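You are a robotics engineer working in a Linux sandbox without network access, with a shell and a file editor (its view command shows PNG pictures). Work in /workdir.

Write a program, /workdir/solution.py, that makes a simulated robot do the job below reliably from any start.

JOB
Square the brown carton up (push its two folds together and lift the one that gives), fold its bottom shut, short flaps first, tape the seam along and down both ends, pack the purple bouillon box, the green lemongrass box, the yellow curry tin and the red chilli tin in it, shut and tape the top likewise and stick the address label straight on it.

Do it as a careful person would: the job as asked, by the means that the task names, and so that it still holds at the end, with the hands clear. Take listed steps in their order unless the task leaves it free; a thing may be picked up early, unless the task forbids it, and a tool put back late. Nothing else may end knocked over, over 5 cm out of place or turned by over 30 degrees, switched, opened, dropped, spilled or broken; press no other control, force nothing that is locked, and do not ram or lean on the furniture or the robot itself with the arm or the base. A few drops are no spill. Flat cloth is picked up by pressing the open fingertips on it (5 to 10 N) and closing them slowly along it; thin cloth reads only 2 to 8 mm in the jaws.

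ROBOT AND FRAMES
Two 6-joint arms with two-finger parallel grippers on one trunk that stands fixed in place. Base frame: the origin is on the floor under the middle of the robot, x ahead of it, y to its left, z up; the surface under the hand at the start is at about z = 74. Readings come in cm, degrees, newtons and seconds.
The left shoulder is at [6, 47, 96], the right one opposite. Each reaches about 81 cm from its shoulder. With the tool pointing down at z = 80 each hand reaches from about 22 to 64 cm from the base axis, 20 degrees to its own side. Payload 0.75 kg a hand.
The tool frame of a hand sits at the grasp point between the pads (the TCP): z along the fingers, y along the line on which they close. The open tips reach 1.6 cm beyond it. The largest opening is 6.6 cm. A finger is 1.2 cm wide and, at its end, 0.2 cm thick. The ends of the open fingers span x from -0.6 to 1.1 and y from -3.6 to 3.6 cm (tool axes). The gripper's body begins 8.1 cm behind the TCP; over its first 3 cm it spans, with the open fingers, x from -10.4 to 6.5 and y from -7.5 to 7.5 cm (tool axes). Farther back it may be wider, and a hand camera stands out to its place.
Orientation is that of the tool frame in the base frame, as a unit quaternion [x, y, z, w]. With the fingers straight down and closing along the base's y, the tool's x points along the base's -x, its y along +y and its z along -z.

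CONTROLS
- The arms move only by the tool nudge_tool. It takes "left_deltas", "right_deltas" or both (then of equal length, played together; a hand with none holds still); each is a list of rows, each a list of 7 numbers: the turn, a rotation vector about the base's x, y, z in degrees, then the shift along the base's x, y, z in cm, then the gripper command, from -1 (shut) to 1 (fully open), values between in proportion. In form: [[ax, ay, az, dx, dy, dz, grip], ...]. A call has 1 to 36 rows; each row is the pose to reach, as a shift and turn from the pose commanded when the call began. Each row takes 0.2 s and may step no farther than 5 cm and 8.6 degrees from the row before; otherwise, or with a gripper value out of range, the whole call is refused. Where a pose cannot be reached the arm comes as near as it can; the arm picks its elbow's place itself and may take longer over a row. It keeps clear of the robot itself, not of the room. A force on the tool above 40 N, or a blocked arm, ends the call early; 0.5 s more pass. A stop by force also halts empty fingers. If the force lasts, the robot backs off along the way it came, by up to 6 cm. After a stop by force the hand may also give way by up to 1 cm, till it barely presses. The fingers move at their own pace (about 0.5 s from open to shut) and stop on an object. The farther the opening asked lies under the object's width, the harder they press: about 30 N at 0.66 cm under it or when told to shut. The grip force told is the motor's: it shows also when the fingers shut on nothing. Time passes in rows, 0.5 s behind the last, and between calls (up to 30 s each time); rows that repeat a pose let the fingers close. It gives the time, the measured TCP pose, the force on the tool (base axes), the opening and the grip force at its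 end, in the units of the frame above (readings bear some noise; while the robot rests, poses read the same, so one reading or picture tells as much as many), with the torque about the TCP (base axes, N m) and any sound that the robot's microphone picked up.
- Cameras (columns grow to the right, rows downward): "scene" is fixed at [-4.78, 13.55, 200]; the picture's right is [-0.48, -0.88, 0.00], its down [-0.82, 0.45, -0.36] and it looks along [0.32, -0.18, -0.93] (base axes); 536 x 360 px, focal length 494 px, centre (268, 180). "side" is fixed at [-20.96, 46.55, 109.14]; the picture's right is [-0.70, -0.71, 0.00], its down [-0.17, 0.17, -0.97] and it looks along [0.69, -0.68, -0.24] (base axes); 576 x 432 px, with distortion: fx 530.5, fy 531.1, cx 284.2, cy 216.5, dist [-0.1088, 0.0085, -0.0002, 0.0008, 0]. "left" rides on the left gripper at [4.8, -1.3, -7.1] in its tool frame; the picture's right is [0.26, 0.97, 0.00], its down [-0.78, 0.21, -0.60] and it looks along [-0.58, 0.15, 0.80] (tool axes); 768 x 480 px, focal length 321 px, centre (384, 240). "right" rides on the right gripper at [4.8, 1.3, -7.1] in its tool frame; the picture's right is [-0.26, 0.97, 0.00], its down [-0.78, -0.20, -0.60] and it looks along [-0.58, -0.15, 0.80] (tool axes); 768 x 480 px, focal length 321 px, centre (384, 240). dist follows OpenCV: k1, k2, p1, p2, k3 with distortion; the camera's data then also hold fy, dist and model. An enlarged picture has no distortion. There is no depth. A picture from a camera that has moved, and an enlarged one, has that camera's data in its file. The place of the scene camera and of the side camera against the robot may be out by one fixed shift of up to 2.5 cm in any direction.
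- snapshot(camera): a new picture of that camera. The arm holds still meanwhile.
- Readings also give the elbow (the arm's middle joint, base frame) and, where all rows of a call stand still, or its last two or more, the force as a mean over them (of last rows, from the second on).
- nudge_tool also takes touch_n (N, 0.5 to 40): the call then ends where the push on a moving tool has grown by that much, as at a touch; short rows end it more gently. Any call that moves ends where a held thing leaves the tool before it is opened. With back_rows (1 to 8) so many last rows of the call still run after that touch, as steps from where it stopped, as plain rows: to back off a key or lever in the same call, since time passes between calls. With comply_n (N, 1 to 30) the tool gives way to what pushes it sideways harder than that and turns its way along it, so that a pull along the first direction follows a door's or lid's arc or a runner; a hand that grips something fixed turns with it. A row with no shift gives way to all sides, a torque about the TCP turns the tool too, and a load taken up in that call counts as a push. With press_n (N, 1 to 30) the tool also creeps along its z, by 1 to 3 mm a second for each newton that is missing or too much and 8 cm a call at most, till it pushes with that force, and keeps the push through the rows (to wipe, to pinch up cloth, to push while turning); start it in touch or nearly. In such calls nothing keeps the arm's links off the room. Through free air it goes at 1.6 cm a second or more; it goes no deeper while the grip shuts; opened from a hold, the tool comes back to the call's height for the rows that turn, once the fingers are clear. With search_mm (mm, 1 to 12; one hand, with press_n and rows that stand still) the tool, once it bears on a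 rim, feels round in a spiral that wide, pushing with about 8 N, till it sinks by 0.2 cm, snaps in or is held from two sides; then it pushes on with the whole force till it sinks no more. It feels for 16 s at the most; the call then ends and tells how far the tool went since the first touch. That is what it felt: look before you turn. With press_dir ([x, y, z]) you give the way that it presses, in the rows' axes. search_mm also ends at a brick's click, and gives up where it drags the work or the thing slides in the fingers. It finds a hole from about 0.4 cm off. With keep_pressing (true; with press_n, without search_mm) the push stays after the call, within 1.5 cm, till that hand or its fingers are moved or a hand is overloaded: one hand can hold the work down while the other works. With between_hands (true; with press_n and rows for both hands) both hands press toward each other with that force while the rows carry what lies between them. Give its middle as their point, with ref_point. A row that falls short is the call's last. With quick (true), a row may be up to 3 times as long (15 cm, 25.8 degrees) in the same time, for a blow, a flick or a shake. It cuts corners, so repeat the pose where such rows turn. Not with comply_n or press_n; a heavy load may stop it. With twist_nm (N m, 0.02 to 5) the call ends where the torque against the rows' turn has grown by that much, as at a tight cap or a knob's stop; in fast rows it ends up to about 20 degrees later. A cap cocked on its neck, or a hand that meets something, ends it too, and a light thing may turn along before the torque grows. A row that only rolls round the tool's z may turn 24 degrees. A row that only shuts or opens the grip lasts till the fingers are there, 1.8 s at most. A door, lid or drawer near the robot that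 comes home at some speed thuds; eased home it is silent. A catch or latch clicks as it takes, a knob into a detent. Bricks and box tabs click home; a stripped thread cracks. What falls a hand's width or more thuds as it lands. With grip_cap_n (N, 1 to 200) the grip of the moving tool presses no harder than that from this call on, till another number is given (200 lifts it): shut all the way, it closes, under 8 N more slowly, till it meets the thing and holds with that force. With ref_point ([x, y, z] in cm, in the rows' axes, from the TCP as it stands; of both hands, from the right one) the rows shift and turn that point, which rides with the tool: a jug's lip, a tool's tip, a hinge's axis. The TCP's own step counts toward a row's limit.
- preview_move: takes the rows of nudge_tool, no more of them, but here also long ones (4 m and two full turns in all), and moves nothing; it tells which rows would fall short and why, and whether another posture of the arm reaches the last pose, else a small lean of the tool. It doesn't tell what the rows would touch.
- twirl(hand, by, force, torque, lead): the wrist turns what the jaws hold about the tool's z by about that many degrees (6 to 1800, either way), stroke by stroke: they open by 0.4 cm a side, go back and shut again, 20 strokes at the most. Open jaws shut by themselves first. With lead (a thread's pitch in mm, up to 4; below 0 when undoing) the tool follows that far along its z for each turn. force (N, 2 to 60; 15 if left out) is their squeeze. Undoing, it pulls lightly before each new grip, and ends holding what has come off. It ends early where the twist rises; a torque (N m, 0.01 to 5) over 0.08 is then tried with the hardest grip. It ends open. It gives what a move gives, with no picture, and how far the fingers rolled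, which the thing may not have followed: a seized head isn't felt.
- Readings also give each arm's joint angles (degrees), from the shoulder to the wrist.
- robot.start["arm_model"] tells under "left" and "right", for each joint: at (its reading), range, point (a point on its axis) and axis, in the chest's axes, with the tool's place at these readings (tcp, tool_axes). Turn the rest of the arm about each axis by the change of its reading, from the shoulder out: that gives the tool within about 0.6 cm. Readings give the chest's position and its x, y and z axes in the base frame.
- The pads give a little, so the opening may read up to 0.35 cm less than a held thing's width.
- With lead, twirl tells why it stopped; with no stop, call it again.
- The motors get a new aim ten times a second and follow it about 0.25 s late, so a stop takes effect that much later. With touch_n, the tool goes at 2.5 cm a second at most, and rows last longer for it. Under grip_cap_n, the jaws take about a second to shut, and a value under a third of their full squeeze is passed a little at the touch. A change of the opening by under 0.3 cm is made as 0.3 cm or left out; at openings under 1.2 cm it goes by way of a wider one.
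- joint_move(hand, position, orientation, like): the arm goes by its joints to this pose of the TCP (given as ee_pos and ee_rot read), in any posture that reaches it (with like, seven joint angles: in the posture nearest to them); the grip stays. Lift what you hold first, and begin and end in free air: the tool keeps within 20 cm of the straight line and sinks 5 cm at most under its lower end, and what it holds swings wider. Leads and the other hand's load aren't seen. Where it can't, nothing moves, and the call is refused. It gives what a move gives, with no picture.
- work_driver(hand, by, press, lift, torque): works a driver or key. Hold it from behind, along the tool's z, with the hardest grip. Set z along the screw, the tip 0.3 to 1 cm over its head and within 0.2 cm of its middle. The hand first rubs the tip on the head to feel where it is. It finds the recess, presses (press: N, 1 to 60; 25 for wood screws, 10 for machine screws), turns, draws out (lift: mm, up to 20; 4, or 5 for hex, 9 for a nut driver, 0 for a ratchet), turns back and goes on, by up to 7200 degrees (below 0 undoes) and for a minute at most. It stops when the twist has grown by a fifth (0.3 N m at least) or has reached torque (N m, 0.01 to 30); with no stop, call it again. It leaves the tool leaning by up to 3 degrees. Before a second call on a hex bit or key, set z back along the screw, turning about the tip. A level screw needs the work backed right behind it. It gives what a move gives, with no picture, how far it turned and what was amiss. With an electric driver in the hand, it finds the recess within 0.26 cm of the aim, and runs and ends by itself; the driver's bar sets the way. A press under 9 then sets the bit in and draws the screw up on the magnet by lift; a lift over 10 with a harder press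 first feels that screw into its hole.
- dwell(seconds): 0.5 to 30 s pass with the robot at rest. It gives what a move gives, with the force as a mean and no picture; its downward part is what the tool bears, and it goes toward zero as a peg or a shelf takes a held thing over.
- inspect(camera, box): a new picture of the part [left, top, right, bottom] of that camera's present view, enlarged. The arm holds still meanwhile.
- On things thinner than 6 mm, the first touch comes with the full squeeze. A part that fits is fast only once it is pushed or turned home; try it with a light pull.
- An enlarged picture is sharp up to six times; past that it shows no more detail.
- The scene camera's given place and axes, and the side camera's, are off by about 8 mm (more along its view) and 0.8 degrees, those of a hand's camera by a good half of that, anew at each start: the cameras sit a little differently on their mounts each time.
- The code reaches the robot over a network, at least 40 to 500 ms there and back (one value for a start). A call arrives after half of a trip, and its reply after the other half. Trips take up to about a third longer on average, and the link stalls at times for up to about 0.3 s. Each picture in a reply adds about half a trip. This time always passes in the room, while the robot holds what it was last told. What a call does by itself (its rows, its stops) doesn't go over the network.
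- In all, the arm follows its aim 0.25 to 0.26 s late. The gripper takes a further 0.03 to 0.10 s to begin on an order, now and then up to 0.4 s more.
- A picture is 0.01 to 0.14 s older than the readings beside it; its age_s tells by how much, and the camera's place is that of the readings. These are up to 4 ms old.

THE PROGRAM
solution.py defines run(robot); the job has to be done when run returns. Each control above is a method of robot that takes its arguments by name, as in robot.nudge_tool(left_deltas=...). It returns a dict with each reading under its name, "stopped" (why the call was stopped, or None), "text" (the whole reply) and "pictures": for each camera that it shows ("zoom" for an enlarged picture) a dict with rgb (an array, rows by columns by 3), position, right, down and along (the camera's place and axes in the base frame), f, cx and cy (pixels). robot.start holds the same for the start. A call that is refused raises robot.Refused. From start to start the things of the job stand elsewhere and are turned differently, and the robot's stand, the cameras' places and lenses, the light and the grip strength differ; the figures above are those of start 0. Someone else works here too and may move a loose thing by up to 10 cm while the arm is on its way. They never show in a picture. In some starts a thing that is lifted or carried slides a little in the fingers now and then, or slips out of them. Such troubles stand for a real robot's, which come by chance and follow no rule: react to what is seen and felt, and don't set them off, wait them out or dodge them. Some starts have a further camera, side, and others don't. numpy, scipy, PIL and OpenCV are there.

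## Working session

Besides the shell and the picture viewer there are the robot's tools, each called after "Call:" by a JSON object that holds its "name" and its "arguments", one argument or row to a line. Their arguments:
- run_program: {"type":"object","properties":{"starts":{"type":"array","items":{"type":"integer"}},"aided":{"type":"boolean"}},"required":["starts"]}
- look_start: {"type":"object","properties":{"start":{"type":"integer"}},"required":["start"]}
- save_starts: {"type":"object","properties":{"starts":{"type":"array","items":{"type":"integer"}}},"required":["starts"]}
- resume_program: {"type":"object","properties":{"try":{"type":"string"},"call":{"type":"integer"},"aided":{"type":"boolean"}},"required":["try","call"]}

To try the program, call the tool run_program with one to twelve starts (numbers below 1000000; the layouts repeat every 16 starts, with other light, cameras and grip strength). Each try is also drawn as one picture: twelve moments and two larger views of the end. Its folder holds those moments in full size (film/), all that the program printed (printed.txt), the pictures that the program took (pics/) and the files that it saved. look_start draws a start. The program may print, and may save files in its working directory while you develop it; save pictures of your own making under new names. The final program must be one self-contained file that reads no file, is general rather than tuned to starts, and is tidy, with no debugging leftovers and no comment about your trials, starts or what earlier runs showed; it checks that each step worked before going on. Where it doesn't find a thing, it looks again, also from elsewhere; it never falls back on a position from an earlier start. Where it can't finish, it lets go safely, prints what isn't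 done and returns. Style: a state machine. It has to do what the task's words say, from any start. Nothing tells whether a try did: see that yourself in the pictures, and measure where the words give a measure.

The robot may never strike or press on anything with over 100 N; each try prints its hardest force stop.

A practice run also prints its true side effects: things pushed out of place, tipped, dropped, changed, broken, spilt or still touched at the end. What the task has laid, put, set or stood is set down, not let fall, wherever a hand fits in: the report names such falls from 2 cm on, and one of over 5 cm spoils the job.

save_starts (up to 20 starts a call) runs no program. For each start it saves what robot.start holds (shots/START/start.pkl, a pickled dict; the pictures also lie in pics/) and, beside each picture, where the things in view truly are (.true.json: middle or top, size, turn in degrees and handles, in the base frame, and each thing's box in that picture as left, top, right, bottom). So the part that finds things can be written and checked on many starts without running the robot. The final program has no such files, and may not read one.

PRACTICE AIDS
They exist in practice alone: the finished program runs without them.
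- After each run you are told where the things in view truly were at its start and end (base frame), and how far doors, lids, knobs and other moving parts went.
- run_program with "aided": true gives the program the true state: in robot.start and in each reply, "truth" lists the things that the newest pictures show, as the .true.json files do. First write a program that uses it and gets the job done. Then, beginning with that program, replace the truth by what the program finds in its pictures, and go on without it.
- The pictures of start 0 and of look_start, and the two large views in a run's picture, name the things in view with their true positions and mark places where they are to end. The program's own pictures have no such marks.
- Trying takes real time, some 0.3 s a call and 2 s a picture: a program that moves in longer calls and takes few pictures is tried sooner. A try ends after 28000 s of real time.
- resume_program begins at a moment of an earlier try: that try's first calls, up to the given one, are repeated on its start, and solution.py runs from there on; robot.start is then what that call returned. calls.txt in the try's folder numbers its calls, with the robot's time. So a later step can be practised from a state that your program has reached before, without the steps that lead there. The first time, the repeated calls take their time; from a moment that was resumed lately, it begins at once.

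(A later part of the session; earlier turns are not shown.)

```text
truly, at the start (base frame, cm): purple bouillon box middle [36.1, 9.2, 75.6], turned -2.0 degrees; brown carton inside top [32.5, -11.6, 81.8], turned -75.0 degrees; green lemongrass box middle [32.8, 19.5, 75.7], turned -74.0 degrees; yellow curry tin middle [52.4, 10.1, 75.9], turned -25.0 degrees; red chilli tin middle [51.6, 21.8, 75.8], turned 17.0 degrees; address label middle [63.4, 15.3, 81.5], turned -101.0 degrees; green dip pot middle [31.2, 57.2, 75.8], turned -90.0 degrees; brown carton left bottom flap middle [27.8, -9.2, 74.8], turned to 0.0 degrees (shut 90.0, open 0.0); brown carton left wall middle [36.0, -7.1, 74.8], turned to 2.0 degrees (shut 90.0, open 0.0); brown carton front bottom flap middle [28.3, -12.7, 74.2], turned to 0.0 degrees (shut 90.0, open 0.0); brown carton back bottom flap middle [32.1, -27.2, 75.1], turned to 0.0 degrees (shut 90.0, open 0.0); brown carton back wall middle [40.7, -25.0, 75.1], turned to 178.0 degrees (shut 90.0, open 0.0); brown carton left top flap middle [44.2, -4.9, 74.8], turned to 0.0 degrees (shut 90.0, open 0.0); brown carton front top flap middle [45.5, -8.2, 74.2], turned to 0.0 degrees (shut 90.0, open 0.0); broth cup lid middle [38.4, 53.0, 75.4], turned -90.0 degrees; brown carton right bottom flap middle [33.3, -30.5, 74.4], turned to -0.0 degrees (shut 90.0, open 0.0)
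truly, at the end (base frame, cm): brown carton middle [45.1, -8.6, 79.2], turned -45.0 degrees; purple bouillon box middle [41.9, 4.6, 75.6], turned 178.0 degrees; brown carton inside top [39.7, -14.0, 74.8], turned -45.0 degrees; green lemongrass box middle [32.8, 19.5, 75.7], turned -74.0 degrees; yellow curry tin middle [52.4, 10.1, 75.9], turned -25.0 degrees; red chilli tin middle [51.6, 21.8, 75.8], turned 17.0 degrees; address label middle [63.4, 15.3, 81.5], turned -101.0 degrees; wooden leg middle [41.1, -68.8, 78.0], turned -90.0 degrees; wooden leg middle [41.1, -63.2, 78.0], turned -90.0 degrees; wooden leg middle [41.1, -74.4, 78.0], turned -90.0 degrees; thumb nut middle [34.1, -66.9, 74.6], turned -90.0 degrees; thumb nut middle [34.1, -72.5, 74.6], turned -90.0 degrees; wooden leg middle [41.1, -80.0, 78.0], turned -90.0 degrees; thumb nut middle [34.1, -61.3, 74.6], turned -90.0 degrees; snuffer lid middle [32.1, -80.4, 75.1], turned -90.0 degrees; brass flame cover middle [33.1, -88.8, 74.9], turned -90.0 degrees
truly, parts that move: brown carton left bottom flap turns from 90 (shut) to 0 (open) degrees: 0 at the start, 0 to 153.2 on the way, 91.6 at the end; brown carton left wall turns from 90 (shut) to 0 (open) degrees: 2 at the start, 2 to 135 on the way, 87.4 at the end; brown carton front bottom flap turns from 90 (shut) to 0 (open) degrees: 0 at the start, -1.8 to 90.4 on the way, 90.2 at the end; brown carton back bottom flap turns from 90 (shut) to 0 (open) degrees: 0 at the start, -26.3 to 90.5 on the way, 90.4 at the end; brown carton back wall turns from 90 (shut) to 0 (open) degrees: 178 at the start, 45 to 178 on the way, 92.6 at the end; brown carton left top flap turns from 90 (shut) to 0 (open) degrees: 0 at the start, 0 to 0 on the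 way, -0 at the end; brown carton front top flap turns from 90 (shut) to 0 (open) degrees: 0 at the start, -52.6 to 11.7 on the way, -24.5 at the end; brown carton right bottom flap turns from 90 (shut) to 0 (open) degrees: -0 at the start, -0.2 to 159.6 on the way, 95.2 at the end
short_flaps: missed the flap
pack: the purple bouillon box is not where it was
pack: no way to get at the purple bouillon box
pack: no way to get at the purple bouillon box
pack: no way to get at the purple bouillon box
pack: no way to get at the purple bouillon box
pack: no way to get at the purple bouillon box
Not done: pack the goods, fold its top, tape its top, stick the label on.

start 92: the program ran to its end; ended at 1248 s after 846 calls; force stops 0; side effects: none; picture: runs/132_start92/film.png
truly, at the start (base frame, cm): brown carton middle [44.7, -16.9, 74.2], turned -100.0 degrees; purple bouillon box middle [27.9, 3.5, 75.6], turned -11.0 degrees; brown carton inside top [40.3, -16.2, 81.8], turned -100.0 degrees; green lemongrass box middle [28.2, 14.9, 75.7], turned -58.0 degrees; yellow curry tin middle [42.8, 3.0, 75.9], turned -108.0 degrees; red chilli tin middle [41.8, 12.6, 75.8], turned 168.0 degrees; address label middle [52.9, 11.5, 81.5], turned -93.0 degrees; brown carton back wall middle [42.2, -31.7, 75.1], turned to 178.0 degrees (shut 90.0, open 0.0); brown carton back bottom flap middle [33.4, -30.2, 75.1], turned to 0.0 degrees (shut 90.0, open 0.0); brown carton left wall middle [45.2, -13.5, 74.8], turned to 2.0 degrees (shut 90.0, open 0.0); brown carton front bottom flap middle [35.9, -15.5, 74.2], turned to 0.0 degrees (shut 90.0, open 0.0); brown carton right wall middle [41.6, -35.2, 74.4], turned to 2.0 degrees (shut 90.0,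 open 0.0); brown carton back top flap middle [50.9, -33.2, 75.1], turned to 0.0 degrees (shut 90.0, open 0.0); brown carton left bottom flap middle [36.9, -12.1, 74.8], turned to 0.0 degrees (shut 90.0, open 0.0); brown carton front top flap middle [53.4, -18.4, 74.2], turned to 0.0 degrees (shut 90.0, open 0.0); brown carton right bottom flap middle [33.2, -33.8, 74.4], turned to -0.0 degrees (shut 90.0, open 0.0)
truly, at the end (base frame, cm): brown carton middle [46.2, -8.3, 79.2], turned -41.0 degrees; purple bouillon box middle [43.7, -12.0, 76.3], turned 140.0 degrees; brown carton inside top [41.2, -14.2, 74.8], turned -41.0 degrees; green lemongrass box middle [38.7, -17.0, 76.4], turned -40.0 degrees; yellow curry tin middle [44.3, -10.7, 79.8], turned 65.0 degrees; red chilli tin middle [39.2, -17.3, 79.9], turned -110.0 degrees; address label middle [43.7, -12.3, 84.5], turned -131.0 degrees; wooden leg middle [36.1, -79.4, 78.0], turned -90.0 degrees; wooden leg middle [36.1, -85.0, 78.0], turned -90.0 degrees; green dip pot middle [26.2, 52.2, 75.8], turned -90.0 degrees; steel drip dish middle [49.6, -68.5, 75.0], turned -90.0 degrees; broth cup lid middle [33.4, 48.0, 75.4], turned -90.0 degrees; thumb nut middle [35.6, -90.7, 74.6], turned -90.0 degrees; black support ring middle [50.1, -84.5, 74.5], turned -90.0 degrees; brass flame cover middle [28.1, -93.8, 74.9], turned -90.0 degrees; yellow dip pot middle [26.2, 43.5, 75.8], turned -90.0 degrees
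truly, parts that move: brown carton back wall turns from 90 (shut) to 0 (open) degrees: 178 at the start, 45 to 178 on the way, 91.7 at the end; brown carton back bottom flap turns from 90 (shut) to 0 (open) degrees: 0 at the start, -24.3 to 90.5 on the way, 90 at the end; brown carton left wall turns from 90 (shut) to 0 (open) degrees: 2 at the start, 2 to 135 on the way, 88.3 at the end; brown carton front bottom flap turns from 90 (shut) to 0 (open) degrees: 0 at the start, -1.5 to 90.4 on the way, 90 at the end; brown carton right wall turns from 90 (shut) to 0 (open) degrees: 2 at the start, 2 to 135 on the way, 88.3 at the end; brown carton back top flap turns from 90 (shut) to 0 (open) degrees: 0 at the start, -54.1 to 90.5 on the way, 90.4 at the end; brown carton left bottom flap turns from 90 (shut) to 0 (open) degrees: 0 at the start, 0 to 154.3 on the way, 89.7 at the end; brown carton front top flap turns from 90 (shut) to 0 (open) degrees: 0 at the start, -52.3 to 90.5 on the way, 90.5 at the end
tape: the tape does not stick to the wall
The carton is packed, taped and labelled.

start 93: the program ran to its end; ended at 1232 s after 871 calls; force stops 0; side effects: none; picture: runs/132_start93/film.png
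truly, at the start (base frame, cm): brown carton middle [42.7, -23.6, 74.2], turned -82.0 degrees; purple bouillon box middle [33.8, -0.9, 75.6], turned 157.0 degrees; brown carton inside top [38.3, -24.2, 81.8], turned -82.0 degrees; green lemongrass box middle [32.9, 10.7, 75.7], turned -48.0 degrees; yellow curry tin middle [44.5, -6.1, 75.9], turned -116.0 degrees; red chilli tin middle [52.9, 10.4, 75.8], turned -53.0 degrees; address label middle [61.4, 6.8, 81.5], turned -93.0 degrees; brown carton left bottom flap middle [33.8, -21.4, 74.8], turned to 0.0 degrees (shut 90.0, open 0.0); brown carton front bottom flap middle [33.9, -24.9, 74.2], turned to 0.0 degrees (shut 90.0, open 0.0); brown carton left wall middle [42.2, -20.1, 74.8], turned to 2.0 degrees (shut 90.0, open 0.0); green dip pot middle [31.2, 47.2, 75.8], turned -90.0 degrees; brown carton left top flap middle [50.6, -18.9, 74.8], turned to 0.0 degrees (shut 90.0, open 0.0); broth cup lid middle [38.4, 43.0, 75.4], turned -90.0 degrees; brown carton front top flap middle [51.5, -22.3, 74.2], turned to 0.0 degrees (shut 90.0, open 0.0); brown carton back bottom flap middle [36.1, -39.7, 75.1], turned to 0.0 degrees (shut 90.0, open 0.0); brown carton back wall middle [44.9, -38.4, 75.1], turned to 178.0 degrees (shut 90.0, open 0.0)
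truly, at the end (base frame, cm): brown carton middle [47.4, -8.5, 79.2], turned -46.0 degrees; purple bouillon box middle [44.1, -11.7, 76.3], turned 135.0 degrees; brown carton inside top [41.9, -13.9, 74.8], turned -46.0 degrees; green lemongrass box middle [39.8, -16.7, 76.4], turned 136.0 degrees; yellow curry tin middle [45.5, -10.7, 79.8], turned 77.0 degrees; red chilli tin middle [40.3, -16.6, 79.9], turned -142.0 degrees; address label middle [45.0, -12.4, 84.5], turned -135.0 degrees; wooden leg middle [41.1, -73.2, 78.0], turned -90.0 degrees; wooden leg middle [41.1, -78.8, 78.0], turned -90.0 degrees; thumb nut middle [34.1, -71.3, 74.6], turned -90.0 degrees; thumb nut middle [34.1, -76.9, 74.6], turned -90.0 degrees; wooden leg middle [41.1, -84.4, 78.0], turned -90.0 degrees; thumb nut middle [34.1, -82.5, 74.6], turned -90.0 degrees; wooden leg middle [41.1, -90.0, 78.0], turned -90.0 degrees; green dip pot middle [31.2, 47.2, 75.8], turned -90.0 degrees; snuffer lid middle [32.1, -90.4, 75.1], turned -90.0 degrees
truly, parts that move: brown carton left bottom flap turns from 90 (shut) to 0 (open) degrees: 0 at the start, 0 to 153 on the way, 89.7 at the end; brown carton front bottom flap turns from 90 (shut) to 0 (open) degrees: 0 at the start, -0.4 to 90.4 on the way, 90 at the end; brown carton left wall turns from 90 (shut) to 0 (open) degrees: 2 at the start, 2 to 135 on the way, 87.5 at the end; brown carton left top flap turns from 90 (shut) to 0 (open) degrees: 0 at the start, 0 to 153.1 on the way, 91 at the end; brown carton front top flap turns from 90 (shut) to 0 (open) degrees: 0 at the start, -52 to 90.4 on the way, 90.4 at the end; brown carton back bottom flap turns from 90 (shut) to 0 (open) degrees: 0 at the start, -18.2 to 90.4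 on the way, 90 at the end; brown carton back wall turns from 90 (shut) to 0 (open) degrees: 178 at the start, 45 to 178 on the way, 92.5 at the end; brown carton right bottom flap turns from 90 (shut) to 0 (open) degrees: -0 at the start, -1.2 to 156.4 on the way, 89.7 at the end
pack: no way to get at the yellow curry tin
The carton is packed, taped and labelled.

start 94: the program ran to its end; ended at 1235 s after 787 calls; force stops 0; side effects: none; picture: runs/132_start94/film.png
truly, at the start (base frame, cm): brown carton middle [45.7, -15.0, 74.2], turned -107.0 degrees; purple bouillon box middle [33.1, 17.8, 75.6], turned -164.0 degrees; brown carton inside top [41.4, -13.7, 81.8], turned -107.0 degrees; green lemongrass box middle [38.8, 5.1, 75.7], turned -9.0 degrees; yellow curry tin middle [50.1, 3.6, 75.9], turned 94.0 degrees; red chilli tin middle [54.8, 19.6, 75.8], turned -161.0 degrees; address label middle [59.1, 6.7, 81.5], turned -92.0 degrees; brown carton left bottom flap middle [38.6, -9.2, 74.8], turned to 0.0 degrees (shut 90.0, open 0.0); blue toothpick holder middle [31.2, 33.5, 76.9], turned -90.0 degrees; brown carton front bottom flap middle [37.2, -12.4, 74.2], turned to 0.0 degrees (shut 90.0, open 0.0); brown carton left wall middle [46.7, -11.6, 74.8], turned to 2.0 degrees (shut 90.0, open 0.0); brown carton back bottom flap middle [32.9, -26.8, 75.1], turned to 0.0 degrees (shut 90.0, open 0.0); black pepper shaker middle [38.4, 36.5, 76.8], turned -90.0 degrees; brown carton back wall middle [41.4, -29.3, 75.1], turned to 178.0 degrees (shut 90.0, open 0.0); small sherry glass middle [31.2, 40.5, 76.8], turned -90.0 degrees; label feeder middle [61.7, 6.6, 77.7], turned -92.0 degrees
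truly, at the end (base frame, cm): brown carton middle [46.1, -8.1, 79.2], turned -45.0 degrees; purple bouillon box middle [44.5, -11.2, 76.3], turned 139.0 degrees; brown carton inside top [40.7, -13.6, 74.8], turned -45.0 degrees; green lemongrass box middle [37.9, -15.6, 76.4], turned 135.0 degrees; yellow curry tin middle [44.2, -11.0, 79.8], turned -12.0 degrees; red chilli tin middle [38.1, -16.1, 79.9], turned -79.0 degrees; address label middle [43.7, -11.8, 84.5], turned -134.0 degrees; wooden leg middle [41.1, -68.8, 78.0], turned -90.0 degrees; wooden leg middle [41.1, -74.4, 78.0], turned -90.0 degrees; wooden leg middle [41.1, -63.2, 78.0], turned -90.0 degrees; wooden leg middle [41.1, -80.0, 78.0], turned -90.0 degrees; thumb nut middle [34.1, -66.9, 74.6], turned -90.0 degrees; thumb nut middle [34.1, -72.5, 74.6], turned -90.0 degrees; thumb nut middle [34.1, -61.3, 74.6], turned -90.0 degrees; snuffer lid middle [32.1, -80.4, 75.1], turned -90.0 degrees; broth cup lid middle [38.4, 53.0, 75.4], turned -90.0 degrees
truly, parts that move: brown carton left bottom flap turns from 90 (shut) to 0 (open) degrees: 0 at the start, 0 to 152.1 on the way, 89.7 at the end; brown carton front bottom flap turns from 90 (shut) to 0 (open) degrees: 0 at the start, -0.4 to 90.3 on the way, 90 at the end; brown carton left wall turns from 90 (shut) to 0 (open) degrees: 2 at the start, 2 to 135 on the way, 87.5 at the end; brown carton back bottom flap turns from 90 (shut) to 0 (open) degrees: 0 at the start, -29.5 to 90.4 on the way, 90 at the end; brown carton back wall turns from 90 (shut) to 0 (open) degrees: 178 at the start, 45 to 178 on the way, 92.5 at the end; brown carton left top flap turns from 90 (shut) to 0 (open) degrees: 0 at the start, 0 to 139.1 on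 the way, 90 at the end; brown carton front top flap turns from 90 (shut) to 0 (open) degrees: 0 at the start, -53.6 to 90.4 on the way, 90.3 at the end; brown carton back top flap turns from 90 (shut) to 0 (open) degrees: 0 at the start, -54.3 to 90.3 on the way, 90.2 at the end
pack: the green lemongrass box is not where it was
The carton is packed, taped and labelled.

start 95: the program ran to its end; ended at 1040 s after 680 calls; force stops 0; side effects: none; picture: runs/132_start95/film.png
truly, at the start (base frame, cm): brown carton middle [45.5, -8.9, 74.2], turned -102.0 degrees; purple bouillon box middle [31.0, 7.4, 75.6], turned 2.0 degrees; brown carton inside top [41.2, -8.0, 81.8], turned -102.0 degrees; green lemongrass box middle [35.3, 17.6, 75.7], turned 170.0 degrees; yellow curry tin middle [47.6, 11.3, 75.9], turned 104.0 degrees; red chilli tin middle [47.9, 21.3, 75.8], turned 159.0 degrees; address label middle [58.3, 16.7, 81.5], turned -80.0 degrees; black pepper shaker middle [33.4, 36.5, 76.8], turned -90.0 degrees; brown carton front bottom flap middle [36.8, -7.2, 74.2], turned to 0.0 degrees (shut 90.0, open 0.0); brown carton left bottom flap middle [37.9, -3.8, 74.8], turned to 0.0 degrees (shut 90.0, open 0.0); brown carton back bottom flap middle [33.8, -21.8, 75.1], turned to 0.0 degrees (shut 90.0, open 0.0); label feeder middle [60.9, 17.1, 77.7], turned -80.0 degrees; small sherry glass middle [26.2, 40.5, 76.8], turned -90.0 degrees; white salt shaker middle [33.4, 44.0, 76.8], turned -90.0 degrees; brown carton left wall middle [46.2, -5.5, 74.8], turned to 2.0 degrees (shut 90.0, open 0.0); brown carton back wall middle [42.5, -23.6, 75.1], turned to 178.0 degrees (shut 90.0, open 0.0)
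truly, at the end (base frame, cm): brown carton middle [47.4, -7.8, 79.2], turned -45.0 degrees; purple bouillon box middle [45.1, -11.1, 76.3], turned -44.0 degrees; brown carton inside top [41.9, -13.3, 74.8], turned -45.0 degrees; green lemongrass box middle [39.6, -16.0, 76.4], turned -46.0 degrees; yellow curry tin middle [45.2, -10.5, 79.8], turned 169.0 degrees; red chilli tin middle [40.1, -16.4, 79.9], turned -123.0 degrees; address label middle [44.5, -11.5, 84.5], turned -135.0 degrees; wooden leg middle [36.1, -68.8, 78.0], turned -90.0 degrees; wooden leg middle [36.1, -74.4, 78.0], turned -90.0 degrees; wooden leg middle [36.1, -63.2, 78.0], turned -90.0 degrees; wooden leg middle [36.1, -80.0, 78.0], turned -90.0 degrees; thumb nut middle [29.1, -66.9, 74.6], turned -90.0 degrees; thumb nut middle [29.1, -72.5, 74.6], turned -90.0 degrees; thumb nut middle [29.1, -61.3, 74.6], turned -90.0 degrees; green dip pot middle [26.2, 57.2, 75.8], turned -90.0 degrees; snuffer lid middle [27.1, -80.4, 75.1], turned -90.0 degrees
truly, parts that move: brown carton front bottom flap turns from 90 (shut) to 0 (open) degrees: 0 at the start, -1.3 to 90.3 on the way, 90 at the end; brown carton left bottom flap turns from 90 (shut) to 0 (open) degrees: 0 at the start, 0 to 153.7 on the way, 89.7 at the end; brown carton back bottom flap turns from 90 (shut) to 0 (open) degrees: 0 at the start, -25.5 to 90.5 on the way, 90 at the end; brown carton left wall turns from 90 (shut) to 0 (open) degrees: 2 at the start, 2 to 135 on the way, 87.5 at the end; brown carton back wall turns from 90 (shut) to 0 (open) degrees: 178 at the start, 45 to 178 on the way, 92.5 at the end; brown carton right bottom flap turns from 90 (shut) to 0 (open) degrees: -0 at the start, -0.5 to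 157.4 on the way, 89.7 at the end; brown carton left top flap turns from 90 (shut) to 0 (open) degrees: 0 at the start, -0.3 to 157 on the way, 93.7 at the end; brown carton front top flap turns from 90 (shut) to 0 (open) degrees: 0 at the start, -54 to 90.4 on the way, 90.4 at the end
The carton is packed, taped and labelled.

start 96: the program ran to its end; ended at 1059 s after 739 calls; force stops 0; side effects: none; picture: runs/132_start96/film.png
truly, at the start (base frame, cm): brown carton middle [40.5, -16.9, 74.2], turned -94.0 degrees; purple bouillon box middle [26.2, 4.3, 75.6], turned 63.0 degrees; brown carton inside top [36.1, -16.6, 81.8], turned -94.0 degrees; green lemongrass box middle [30.8, 15.3, 75.7], turned -166.0 degrees; yellow curry tin middle [44.7, 1.9, 75.9], turned -104.0 degrees; red chilli tin middle [35.7, 1.9, 75.8], turned -130.0 degrees; address label middle [54.2, 8.5, 81.5], turned -88.0 degrees; brown carton back wall middle [39.4, -31.9, 75.1], turned to 178.0 degrees (shut 90.0, open 0.0); brown carton back top flap middle [48.2, -32.6, 75.1], turned to 0.0 degrees (shut 90.0, open 0.0); brown carton back bottom flap middle [30.5, -31.2, 75.1], turned to 0.0 degrees (shut 90.0, open 0.0); brown carton left wall middle [40.8, -13.4, 74.8], turned to 2.0 degrees (shut 90.0, open 0.0); brown carton front top flap middle [49.4, -17.6, 74.2], turned to 0.0 degrees (shut 90.0, open 0.0); brown carton left top flap middle [49.3, -14.1, 74.8], turned to 0.0 degrees (shut 90.0, open 0.0); brown carton front bottom flap middle [31.7, -16.2, 74.2], turned to 0.0 degrees (shut 90.0, open 0.0); brown carton left bottom flap middle [32.4, -12.8, 74.8], turned to 0.0 degrees (shut 90.0, open 0.0); blue toothpick holder middle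 [26.2, 28.5, 76.9], turned -90.0 degrees
truly, at the end (base frame, cm): brown carton middle [47.2, -7.9, 79.2], turned -44.0 degrees; purple bouillon box middle [44.8, -11.4, 76.3], turned -46.0 degrees; brown carton inside top [41.9, -13.4, 74.8], turned -44.0 degrees; green lemongrass box middle [40.2, -16.7, 76.4], turned 138.0 degrees; yellow curry tin middle [45.1, -9.7, 79.8], turned -69.0 degrees; red chilli tin middle [39.9, -16.2, 79.9], turned 14.0 degrees; address label middle [44.9, -11.7, 84.5], turned -133.0 degrees; wooden leg middle [36.1, -68.2, 78.0], turned -90.0 degrees; wooden leg middle [36.1, -73.8, 78.0], turned -90.0 degrees; wooden leg middle [36.1, -79.4, 78.0], turned -90.0 degrees; thumb nut middle [29.1, -66.3, 74.6], turned -90.0 degrees; thumb nut middle [29.1, -71.9, 74.6], turned -90.0 degrees; wooden leg middle [36.1, -85.0, 78.0], turned -90.0 degrees; thumb nut middle [29.1, -77.5, 74.6], turned -90.0 degrees; green dip pot middle [26.2, 52.2, 75.8], turned -90.0 degrees; snuffer lid middle [27.1, -85.4, 75.1], turned -90.0 degrees
truly, parts that move: brown carton back wall turns from 90 (shut) to 0 (open) degrees: 178 at the start, 45 to 178 on the way, 92.5 at the end; brown carton back top flap turns from 90 (shut) to 0 (open) degrees: 0 at the start, -53.3 to 90.5 on the way, 90.3 at the end; brown carton back bottom flap turns from 90 (shut) to 0 (open) degrees: 0 at the start, -26.2 to 90.5 on the way, 90 at the end; brown carton left wall turns from 90 (shut) to 0 (open) degrees: 2 at the start, 2 to 135 on the way, 87.5 at the end; brown carton front top flap turns from 90 (shut) to 0 (open) degrees: 0 at the start, -53.9 to 90.5 on the way, 90.4 at the end; brown carton left top flap turns from 90 (shut) to 0 (open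) degrees: 0 at the start, 0 to 157.7 on the way, 94.6 at the end; brown carton front bottom flap turns from 90 (shut) to 0 (open) degrees: 0 at the start, -0.9 to 90.4 on the way, 90 at the end; brown carton left bottom flap turns from 90 (shut) to 0 (open) degrees: 0 at the start, 0 to 157 on the way, 89.7 at the end
The carton is packed, taped and labelled.

start 97: the program ran to its end; ended at 1111 s after 707 calls; force stops 0; side effects: none; picture: runs/132_start97/film.png
truly, at the start (base frame, cm): brown carton middle [32.6, -17.5, 74.2], turned -98.0 degrees; purple bouillon box middle [30.4, 2.6, 75.6], turned 13.0 degrees; brown carton inside top [28.1, -16.8, 81.8], turned -98.0 degrees; green lemongrass box middle [33.7, 12.2, 75.7], turned -3.0 degrees; yellow curry tin middle [43.0, 2.7, 75.9], turned -91.0 degrees; red chilli tin middle [45.0, 14.2, 75.8], turned 139.0 degrees; address label middle [57.8, 9.5, 81.5], turned -85.0 degrees; brown carton back top flap middle [39.3, -33.5, 75.1], turned to 0.0 degrees (shut 90.0, open 0.0); brown carton back wall middle [30.5, -32.3, 75.1], turned to 178.0 degrees (shut 90.0, open 0.0); brown carton front top flap middle [41.4, -18.7, 74.2], turned to 0.0 degrees (shut 90.0, open 0.0); red tape gun middle [47.6, -54.4, 76.9], turned -6.0 degrees; leaflet middle [72.1, -23.3, 87.3], turned -95.0 degrees; brown carton left top flap middle [41.4, -15.1, 74.8], turned to 0.0 degrees (shut 90.0, open 0.0); blue toothpick holder middle [26.2, 28.5, 76.9], turned -90.0 degrees; black pepper shaker middle [33.4, 31.5, 76.8], turned -90.0 degrees; brown carton left wall middle [33.0, -14.0, 74.8], turned to 2.0 degrees (shut 90.0, open 0.0)
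truly, at the end (base frame, cm): brown carton middle [47.9, -8.0, 79.2], turned -48.0 degrees; purple bouillon box middle [45.3, -10.3, 76.3], turned 140.0 degrees; brown carton inside top [42.2, -13.2, 74.8], turned -48.0 degrees; green lemongrass box middle [39.8, -15.6, 76.4], turned 132.0 degrees; yellow curry tin middle [45.6, -9.7, 79.8], turned 83.0 degrees; red chilli tin middle [39.8, -15.6, 79.9], turned 24.0 degrees; address label middle [45.1, -11.1, 84.5], turned -138.0 degrees; wooden leg middle [36.1, -68.2, 78.0], turned -90.0 degrees; wooden leg middle [36.1, -73.8, 78.0], turned -90.0 degrees; wooden leg middle [36.1, -79.4, 78.0], turned -90.0 degrees; thumb nut middle [29.1, -66.3, 74.6], turned -90.0 degrees; thumb nut middle [29.1, -71.9, 74.6], turned -90.0 degrees; wooden leg middle [36.1, -85.0, 78.0], turned -90.0 degrees; thumb nut middle [29.1, -77.5, 74.6], turned -90.0 degrees; green dip pot middle [26.2, 52.2, 75.8], turned -90.0 degrees; steel drip dish middle [49.6, -68.5, 75.0], turned -90.0 degrees
truly, parts that move: brown carton back top flap turns from 90 (shut) to 0 (open) degrees: 0 at the start, -53.6 to 90.5 on the way, 90.3 at the end; brown carton back wall turns from 90 (shut) to 0 (open) degrees: 178 at the start, 45 to 178 on the way, 92.5 at the end; brown carton front top flap turns from 90 (shut) to 0 (open) degrees: 0 at the start, -54 to 90.4 on the way, 90.4 at the end; brown carton left top flap turns from 90 (shut) to 0 (open) degrees: 0 at the start, 0 to 155.2 on the way, 92.7 at the end; brown carton left wall turns from 90 (shut) to 0 (open) degrees: 2 at the start, 2 to 135 on the way, 87.5 at the end; brown carton back bottom flap turns from 90 (shut) to 0 (open) degrees: 0 at the start, -27.1 to 90.4 on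 the way, 90 at the end; brown carton left bottom flap turns from 90 (shut) to 0 (open) degrees: 0 at the start, 0 to 152.2 on the way, 89.7 at the end; brown carton front bottom flap turns from 90 (shut) to 0 (open) degrees: 0 at the start, -0.4 to 90.3 on the way, 90 at the end
The carton is packed, taped and labelled.

start 98: the program ran to its end; ended at 1203 s after 711 calls; force stops 0; side effects: none; picture: runs/132_start98/film.png
truly, at the start (base frame, cm): brown carton middle [41.9, -12.8, 74.2], turned -96.0 degrees; purple bouillon box middle [27.1, 11.5, 75.6], turned -2.0 degrees; brown carton inside top [37.4, -12.4, 81.8], turned -96.0 degrees; green lemongrass box middle [29.8, 23.0, 75.7], turned 155.0 degrees; yellow curry tin middle [44.5, 10.6, 75.9], turned -79.0 degrees; red chilli tin middle [46.4, 19.6, 75.8], turned -160.0 degrees; address label middle [55.1, 8.5, 81.5], turned -84.0 degrees; brown carton left bottom flap middle [33.8, -8.4, 74.8], turned to 0.0 degrees (shut 90.0, open 0.0); brown carton front bottom flap middle [33.1, -11.9, 74.2], turned to 0.0 degrees (shut 90.0, open 0.0); brown carton left wall middle [42.3, -9.4, 74.8], turned to 2.0 degrees (shut 90.0, open 0.0); black pepper shaker middle [33.4, 36.5, 76.8], turned -90.0 degrees; blue toothpick holder middle [26.2, 33.5, 76.9], turned -90.0 degrees; brown carton back bottom flap middle [31.4, -26.8, 75.1], turned to 0.0 degrees (shut 90.0, open 0.0); label feeder middle [57.6, 8.7, 77.7], turned -84.0 degrees; brown carton back wall middle [40.2, -27.7, 75.1], turned to 178.0 degrees (shut 90.0, open 0.0); brown carton left top flap middle [50.7, -10.3, 74.8], turned to 0.0 degrees (shut 90.0, open 0.0)
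truly, at the end (base frame, cm): brown carton middle [47.1, -7.1, 79.2], turned -44.0 degrees; purple bouillon box middle [44.6, -10.2, 76.3], turned -45.0 degrees; brown carton inside top [41.8, -12.7, 74.8], turned -44.0 degrees; green lemongrass box middle [39.7, -15.4, 76.4], turned 136.0 degrees; yellow curry tin middle [44.6, -10.1, 79.8], turned 42.0 degrees; red chilli tin middle [40.1, -15.2, 79.9], turned -75.0 degrees; address label middle [44.1, -11.0, 84.6], turned -133.0 degrees; wooden leg middle [36.1, -68.8, 78.0], turned -90.0 degrees; wooden leg middle [36.1, -74.4, 78.0], turned -90.0 degrees; wooden leg middle [36.1, -63.2, 78.0], turned -90.0 degrees; wooden leg middle [36.1, -80.0, 78.0], turned -90.0 degrees; thumb nut middle [29.1, -66.9, 74.6], turned -90.0 degrees; thumb nut middle [29.1, -72.5, 74.6], turned -90.0 degrees; thumb nut middle [29.1, -61.3, 74.6], turned -90.0 degrees; green dip pot middle [26.2, 57.2, 75.8], turned -90.0 degrees; broth cup lid middle [33.4, 53.0, 75.4], turned -90.0 degrees
truly, parts that move: brown carton left bottom flap turns from 90 (shut) to 0 (open) degrees: 0 at the start, 0 to 159.6 on the way, 89.7 at the end; brown carton front bottom flap turns from 90 (shut) to 0 (open) degrees: 0 at the start, -0.1 to 90.4 on the way, 90 at the end; brown carton left wall turns from 90 (shut) to 0 (open) degrees: 2 at the start, 2 to 135 on the way, 87.5 at the end; brown carton back bottom flap turns from 90 (shut) to 0 (open) degrees: 0 at the start, -27.7 to 90.5 on the way, 90 at the end; brown carton back wall turns from 90 (shut) to 0 (open) degrees: 178 at the start, 45 to 178 on the way, 92.5 at the end; brown carton left top flap turns from 90 (shut) to 0 (open) degrees: 0 at the start, 0 to 154.9 on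 the way, 93.6 at the end; brown carton front top flap turns from 90 (shut) to 0 (open) degrees: 0 at the start, -53.4 to 90.4 on the way, 90.4 at the end; brown carton right bottom flap turns from 90 (shut) to 0 (open) degrees: -0 at the start, -0.1 to 157.4 on the way, 89.7 at the end
The carton is packed, taped and labelled.

start 99: the program ran to its end; ended at 1034 s after 707 calls; force stops 0; side effects: none; picture: runs/132_start99/film.png
truly, at the start (base frame, cm): brown carton middle [37.2, -6.6, 74.2], turned -88.0 degrees; purple bouillon box middle [46.4, 21.8, 75.6], turned 165.0 degrees; brown carton inside top [32.7, -6.7, 81.8], turned -88.0 degrees; green lemongrass box middle [31.7, 21.8, 75.7], turned -159.0 degrees; yellow curry tin middle [35.4, 10.9, 75.9], turned 41.0 degrees; red chilli tin middle [56.0, -1.8, 75.8], turned 156.0 degrees; address label middle [58.0, 18.8, 81.5], turned -80.0 degrees; brown carton left wall middle [37.1, -3.0, 74.8], turned to 2.0 degrees (shut 90.0, open 0.0); brown carton left bottom flap middle [28.6, -3.3, 74.8], turned to 0.0 degrees (shut 90.0, open 0.0); brown carton front bottom flap middle [28.3, -6.8, 74.2], turned to 0.0 degrees (shut 90.0, open 0.0); brown carton left top flap middle [45.6, -2.8, 74.8], turned to 0.0 degrees (shut 90.0, open 0.0); brown carton back wall middle [37.7, -21.5, 75.1], turned to 178.0 degrees (shut 90.0, open 0.0); brown carton front top flap middle [46.1, -6.3, 74.2], turned to 0.0 degrees (shut 90.0, open 0.0); brown carton back bottom flap middle [28.8, -21.8, 75.1], turned to 0.0 degrees (shut 90.0, open 0.0); brown carton back top flap middle [46.6, -21.2, 75.1], turned to 0.0 degrees (shut 90.0, open 0.0); red tape gun middle [38.2, -42.2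, 76.9], turned -2.0 degrees
truly, at the end (base frame, cm): brown carton middle [47.3, -7.3, 79.2], turned -44.0 degrees; purple bouillon box middle [44.8, -10.6, 76.3], turned -40.0 degrees; brown carton inside top [42.0, -12.9, 74.8], turned -44.0 degrees; green lemongrass box middle [39.8, -15.7, 76.4], turned -44.0 degrees; yellow curry tin middle [45.4, -9.5, 79.8], turned 132.0 degrees; red chilli tin middle [40.0, -15.8, 79.9], turned 91.0 degrees; address label middle [44.4, -11.1, 84.5], turned -135.0 degrees; wooden leg middle [36.1, -69.4, 78.0], turned -90.0 degrees; wooden leg middle [36.1, -63.8, 78.0], turned -90.0 degrees; wooden leg middle [36.1, -75.0, 78.0], turned -90.0 degrees; wooden leg middle [36.1, -58.2, 78.0], turned -90.0 degrees; thumb nut middle [29.1, -67.5, 74.6], turned -90.0 degrees; thumb nut middle [29.1, -61.9, 74.6], turned -90.0 degrees; snuffer lid middle [27.1, -75.4, 75.1], turned -90.0 degrees; thumb nut middle [29.1, -56.3, 74.6], turned -90.0 degrees; brass flame cover middle [28.1, -83.8, 74.9], turned -90.0 degrees
truly, parts that move: brown carton left wall turns from 90 (shut) to 0 (open) degrees: 2 at the start, 2 to 135 on the way, 87.5 at the end; brown carton left bottom flap turns from 90 (shut) to 0 (open) degrees: 0 at the start, 0 to 154 on the way, 89.7 at the end; brown carton front bottom flap turns from 90 (shut) to 0 (open) degrees: 0 at the start, -1.8 to 90.4 on the way, 90 at the end; brown carton left top flap turns from 90 (shut) to 0 (open) degrees: 0 at the start, -0.1 to 154.9 on the way, 92.8 at the end; brown carton back wall turns from 90 (shut) to 0 (open) degrees: 178 at the start, 45 to 178 on the way, 92.5 at the end; brown carton front top flap turns from 90 (shut) to 0 (open) degrees: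 0 at the start, -53.9 to 90.4 on the way, 90.4 at the end; brown carton back bottom flap turns from 90 (shut) to 0 (open) degrees: 0 at the start, -28.8 to 90.5 on the way, 90 at the end; brown carton back top flap turns from 90 (shut) to 0 (open) degrees: 0 at the start, -53.5 to 90.4 on the way, 90.3 at the end
The carton is packed, taped and labelled.
```

```bash
cd /workdir
ls runs/132_start89 runs/132_start89/film; ls runs/132_start89/pics | tail -12; tail -42 runs/132_start89/calls.txt | cut -c1-150
```

```text
runs/132_start89:
calls.txt
film
film.png
pics
printed.txt
solution.py

runs/132_start89/film:
00_0s.png
01_16s.png
02_50s.png
03_79s.png
04_88s.png
05_108s.png
06_154s.png
07_195s.png
08_230s.png
09_291s.png
10_396s.png
11_440s.png
319_zoom.json
319_zoom.png
323_zoom.json
323_zoom.png
327_zoom.json
327_zoom.png
332_zoom.json
332_zoom.png
336_zoom.json
336_zoom.png
340_zoom.json
340_zoom.png
266 399.3 s nudge_tool
267 400.3 s nudge_tool
268 401.3 s nudge_tool
269 404.3 s joint_move
270 404.4 s inspect
271 404.6 s snapshot
272 405.3 s inspect
273 406.2 s nudge_tool
274 408.4 s joint_move
275 410.0 s joint_move
276 410.1 s snapshot
277 412.9 s joint_move
278 414.1 s joint_move
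279 416.5 s joint_move
280 416.7 s snapshot
281 419.2 s joint_move
282 419.3 s inspect
283 420.4 s nudge_tool
284 421.4 s nudge_tool
285 422.4 s nudge_tool
286 422.5 s inspect
287 423.5 s nudge_tool
288 424.5 s nudge_tool
289 425.6 s nudge_tool
290 425.7 s inspect
291 426.6 s nudge_tool
292 427.7 s nudge_tool
293 428.7 s nudge_tool
294 428.8 s inspect
295 429.8 s nudge_tool
296 430.8 s nudge_tool
297 431.8 s nudge_tool
298 431.9 s inspect
299 432.9 s nudge_tool
300 433.9 s nudge_tool
301 435.0 s nudge_tool
302 435.1 s inspect
303 436.1 s nudge_tool
304 437.1 s nudge_tool
305 438.1 s nudge_tool
306 439.1 s nudge_tool
307 440.1 s nudge_tool
```

View /workdir/runs/132_start89/film.png

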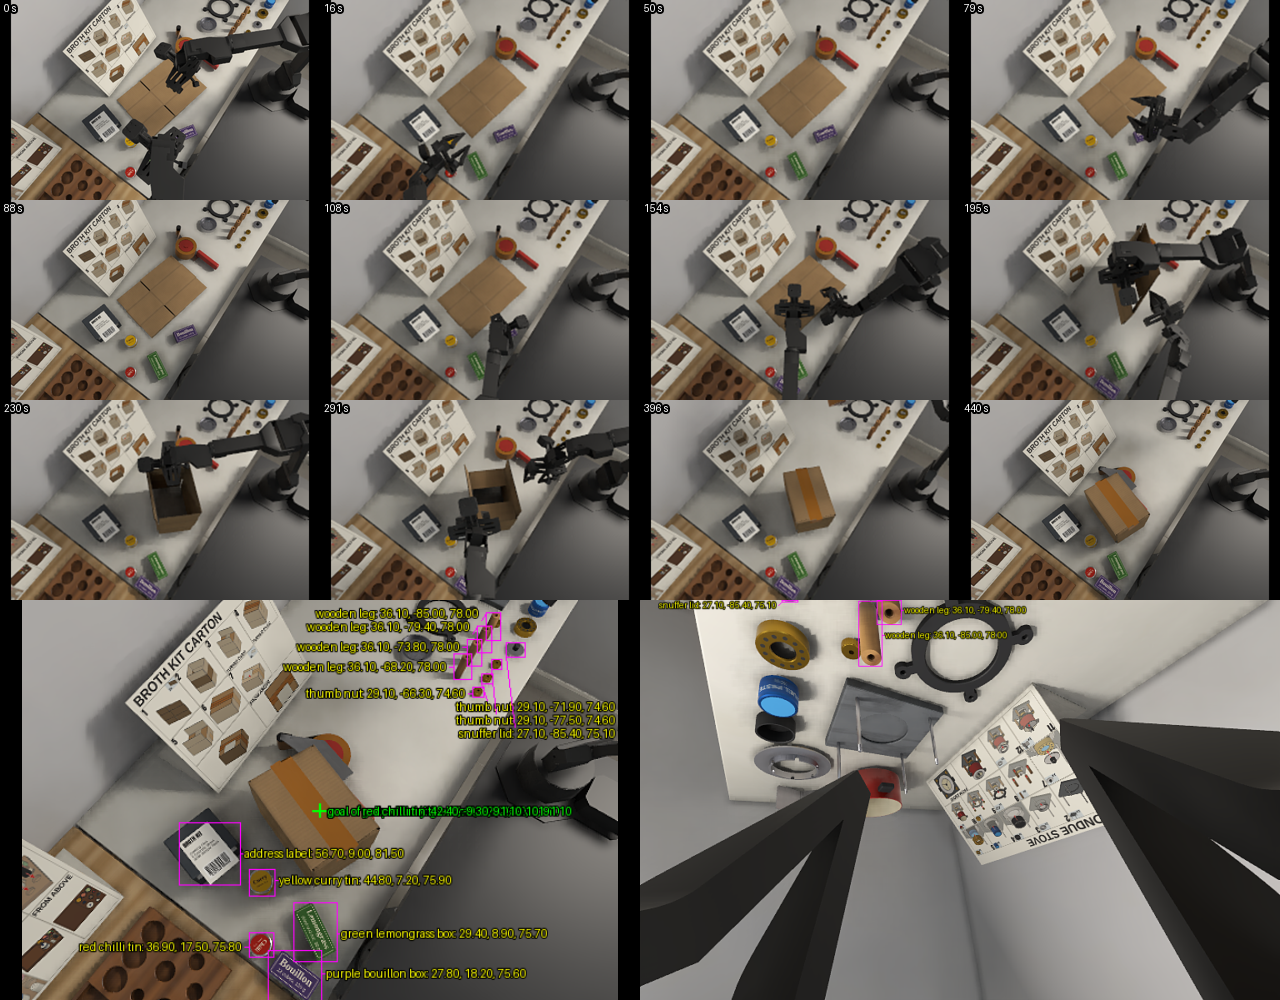

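```bash
cd /workdir; sed -n 255,268p runs/132_start89/calls.txt | cut -c1-150; cat runs/132_start89/printed.txt | head -3; ls runs/132_start89/pics | grep png | tail -22 | tr '\n' ' '; ls -d runs/*start79
```

```text
255 372.0 s nudge_tool
256 373.2 s nudge_tool
257 374.2 s nudge_tool
258 375.4 s nudge_tool
259 378.9 s nudge_tool
260 380.8 s nudge_tool
261 383.0 s nudge_tool
262 384.8 s nudge_tool
263 386.0 s joint_move
264 388.1 s joint_move
265 395.9 s nudge_tool
266 399.3 s nudge_tool
267 400.3 s nudge_tool
268 401.3 s nudge_tool
return_gun: stopped in row 10 (right hand): the held thing left the tool; the commanded pose is now the measured one
turn_over: out of the left arm's reach
turn_over: out of the left arm's reach
runs/116_start79
runs/127_start79
runs/128_start79
```

View /workdir/runs/132_start89/film/10_396s.png

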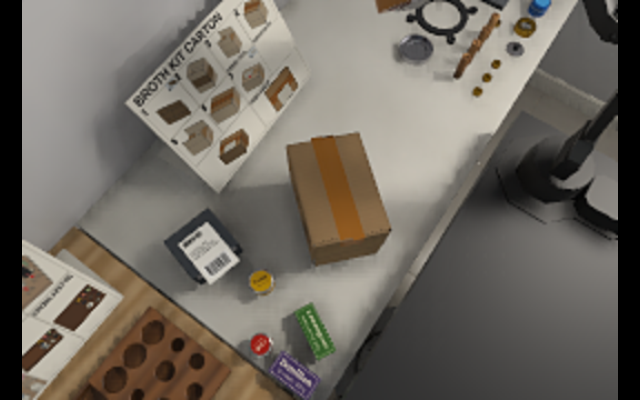

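```bash
cd /workdir; grep -n "lay_gun\|left the tool" runs/116_start79/log.txt | cut -c1-230 | head -12; echo; grep "lay_gun" runs/129_start73/log.txt | cut -c1-170 | head -6; grep -n "GUN\|HANDLE\|ROLLER" src/p4_things.py | cut -c1-220
```

```text
359:264 459s lay_gun:1803<return_gun:1814 nudge R36 tip[43.9 -46.5 114.9] lag[0.1 -0 0.5] a1 F[10 0 2] w2.23
360:265 465s lay_gun:1803<return_gun:1814 nudge R26 tip[38.9 -50.5 98 ] lag[0.3 -0.1 0.4] a1 F[9 -1 -3] w2.23
361:266 470s lay_gun:1804<return_gun:1814 nudge R21 tip[35.1 -50.8 75.5] lag[0.2 -0.1 0.1] a1 F[-6 1 1] w2.18
362:267 472s lay_gun:1806<return_gun:1814 nudge R2 tip[35.1 -50.8 75.5] lag[0.2 -0.1 0.1] a1 F[1 -1 -0] w6.60
363:268 474s lay_gun:1807<return_gun:1814 nudge R5 tip[35.1 -50.8 86.7] lag[0.2 -0.1 -0.1] a0 F[1 -0 -6] w6.60
852:640 1087s lay_gun:1803<return_gun:1814 nudge R36 tip[44.2 -46.2 115.1] lag[-0.2 0 0.3] a0 F[2 -1 2] w0.00 | heard: thud STOP stopped in row 36 (right hand): the held thing left the tool; the commanded pose is now the measured 
853:    return_gun:1814 lay_gun:1803 move:327 move:442 play:423
858:!! return_gun: stopped in row 36 (right hand): the held thing left the tool; the commanded pose is now the measured one

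281 414s lay_gun:1836<return_gun:1847 nudge R36 tip[44.1 -47 115 ] lag[-0.2 0 0.4] a1 F[-2 -0 -6] w2.18
282 417s lay_gun:1836<return_gun:1847 nudge R10 tip[45.9 -49.1 98.1] lag[0.4 -0.1 0.3] a1 F[0 0 -1] w2.18
283 422s lay_gun:1837<return_gun:1847 nudge R21 tip[42.2 -48.2 75.7] lag[0.2 -0 -0.1] a1 F[-6 1 7] w2.18
284 423s lay_gun:1839<return_gun:1847 nudge R2 tip[42.5 -48.2 75.6] lag[-0.1 -0 0 ] a0 F[-5 1 1] w6.59
285 424s lay_gun:1840<return_gun:1847 nudge R5 tip[42.5 -48.2 86.5] lag[-0 -0.1 0.1] a0 F[0 -0 -5] w6.59
706 1003s lay_gun:1836<return_gun:1847 nudge R36 tip[44.1 -47 115 ] lag[-0.2 -0.1 0.4] a1 F[-9 0 -11] w2.21
9:ROLLER, HANDLE = V(14.15, -5.05, 0), V(-4.8, -1.8, 0)
10:GUN_LEVEL = 2.9
34:GUN_RED = alike(drum(3.7, 0.9, 3.7, (2.4, 2.6)), grid((-15.3, -2.4), (-2.85, -0.75), (-1.5, 1.5)))
35:GUN_TAPE = alike(drum(3.7, 0.9, 5.42, (-2.4, 2.4)), drum(*ROLLER[:2], 1.25, (-2.4, 2.4)))
103:    gun = Thing('tape gun', 'red', GUN_RED + Z * GUN_LEVEL,
227:    return pose(R, V(x, 0, z) - R @ ROLLER)
```

```bash
cd /workdir; cat src/p4_things.py | sed -n 1,130p
```

```text
# -------------------------------------------------------------------- things

BOARD, FLAP = 0.35, 7.55
FRONT, RIGHT, BACK, LEFT = range(4)
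HALVES = 11, 7.5, 11, 7.5
CUBE = grid((0, 1), (0, 1), (0, 1))
ROLLER, HANDLE = V(14.15, -5.05, 0), V(-4.8, -1.8, 0)
GUN_LEVEL = 2.9


def carton_solids(square, upper, lower):
    """Walls and flaps in the front wall's frame: x along it, y from the upper flaps to the lower ones, z inward.
    square is the angle between the walls; a flap's angle is 0 when open and 90 when shut."""
    across, corner, out = V(cosd(square), 0, sind(square)), V(-11, 0, BOARD / 2), []
    for k, (d, length) in enumerate(((X, 22), (across, 15), (-X, 22), (-across, 15))):
        outward, half = V(d[2], 0, -d[0]), (5.1, 4.72)[k % 2]
        out.append(corner - Y * half + CUBE @ np.array([d * length, Y * 2 * half, outward * BOARD]))
        for end, a in ((-Y, upper[k]), (Y, lower[k])):
            along, face = end * cosd(a) - outward * sind(a), outward * cosd(a) + end * sind(a)
            hinge = corner + end * half + (outward - face) * BOARD / 2 + d * BOARD
            out.append(hinge + CUBE @ np.array([d * (length - 2 * BOARD), along * FLAP, face * BOARD]))
        corner = corner + d * length
    return np.array(out)


def alike(*solids):
    """The solids with equally many corners."""
    return np.array([np.resize(S, (max(map(len, solids)), 3)) for S in solids])


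FLAT_CARTON = carton_solids(2, [0] * 4, [0] * 4) + Z * BOARD / 2
GUN_RED = alike(drum(3.7, 0.9, 3.7, (2.4, 2.6)), grid((-15.3, -2.4), (-2.85, -0.75), (-1.5, 1.5)))
GUN_TAPE = alike(drum(3.7, 0.9, 5.42, (-2.4, 2.4)), drum(*ROLLER[:2], 1.25, (-2.4, 2.4)))


class Thing:
    """Something rigid that lies on the table. place is its x, y and yaw, once it has been seen.
    extents are the blocks that it takes up; region and yaws tell where it is sought."""

    def __init__(self, name, colour, solids, extents, region, yaws, around=None):
        self.name, self.colour, self.solids, self.extents = name, colour, solids, extents
        self.region, self.yaws, self.around, self.place, self.level = region, yaws, around, None, 0.0

    def posed(self, place):
        return shifted(on_table(*place), Z * self.level)

    @property
    def pose(self):
        return self.posed(self.place)

    @property
    def points(self):
        return at(self.pose, self.solids).reshape(-1, 3)

    def blocks(self, place=None):
        return [block(self.posed(self.place if place is None else place), *extent) for extent in self.extents]

    def fit(self, views, place, spread=0.8, reach=12):
        """Refine a place; tells whether the thing is there."""
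        spread = spread, spread, 5 * spread if len(self.yaws) > 1 else 1e-3
        fit = Fit(views, self.colour, lambda x: at(self.posed(x), self.solids), place, spread, reach)
        found = fit.share > 0.55 and fit.count > 14 and np.trace(fit.cov[:2, :2]) < 0.06
        if found:
            self.place = fit.x
        return found

    def seek(self, view, region=None):
        """The likeliest place in a picture, or None."""
        top = TABLE + self.level + self.solids[0][:, 2].max() - 0.3
        score, *place = search(view, self.colour, self.solids, top, region or self.region, self.yaws, self.around)
        return V(*place) if score > 0.3 else None


class Good(Thing):
    """One of the things to pack; row is its side of the carton."""

    def __init__(self, name, colour, size, row):
        length, self.width, self.height = size
        self.row, self.round, r = row, length == self.width, self.width / 2
        extent = (-length / 2, length / 2), (-r, r), (0, self.height)
        if self.round:
            solids = alike(drum(0, 0, r - 0.3, (self.height - 0.05, self.height)), drum(0, 0, r - 0.12, (0, self.height - 0.9)))
            self.hull = drum(0, 0, r, extent[2])
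        else:
            solids, self.hull = alike(grid(*extent)), grid(*extent, 4)
        super().__init__(name, colour, solids, [extent + (r * self.round,)], (18, 68, -34, 36), [0] if self.round else range(0, 180, 6))

    def grasp(self, side, lean, off=0.0, roll=0.0):
        """Tool pose in the thing's frame; the hand leans toward the given side, where its camera is, and rolls across it."""
        return pose(turn(Z, side)) @ tip_pose(turn(X, roll) @ aim(tilt(-X, lean), X), V(off, roll / 70, self.height - 2.5 + abs(roll) / 25))

    def sides(self, step):
        return range(0, 360, step if self.round else 180)


def new_things():
    """The goods in the order of packing, the flat carton, the tape gun and the label on its feeder."""
    goods = [Good('purple bouillon box', 'purple', (9.8, 5.0, 3.2), 1), Good('green lemongrass box', 'green', (11.0, 4.4, 3.4), -1),
             Good('yellow curry tin', 'yellow', (5.2, 5.2, 3.8), 1), Good('red chilli tin', 'red', (4.6, 4.6, 3.6), -1)]
    flat = Thing('carton', 'card', FLAT_CARTON, [((-11.4, 26.4), (-12.7, 12.7), (0, 1.4))], (22, 62, -36, 10), range(-150, -28, 4))
    gun = Thing('tape gun', 'red', GUN_RED + Z * GUN_LEVEL,
                [((-15.4, -2), (-3, -0.6), (0, 4.6)), ((-1.8, 9.2), (-4.6, 6.4), (0, 6), 5.5), ((-3, 15.4), (-6.3, -1), (0, 5.5))],
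                (26, 72, -68, -20), range(-80, 81, 4))
    paper, feeder = ((-5.7, 5.7), (-3.8, 3.8), (7.48, 7.52)), ((-3.4, 8.5), (-6, 6), (0, 7.5))
    overhang = (-6, 0), (-4.1, 4.1), (5.4, 7.8)
    label = Thing('address label', 'paper', alike(grid(*paper)), [overhang, feeder], (42, 70, -4, 32), range(-50, 51, 4), [grid(*feeder)])
    return goods, flat, gun, label


class Box:
    """The erected carton, which stands on its open flaps or, once upright, on its taped bottom.
    state holds its x, y and yaw, the angle between its walls and the angles of its upper and lower flaps.
    known names the upper flaps whose angle is certain: the short ones while untouched, and all once they are shut.
    Its frame lies on the table under its middle, with x along the seam to the right and y to the back."""

    def __init__(self, place, square, upright):
        self.name, self.upright, self.level = 'carton', upright, 5.25 if upright else 12.6
        self.state = np.r_[place, square, [0] * 4, [90 * upright] * 4].astype(float)
        self.top, self.known = self.level + 5.1 + BOARD, {LEFT, RIGHT}

    @property
    def pose(self):
        return on_table(*self.state[:3])

    @property
    def flaps(self):
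        return self.state[4:8]
```

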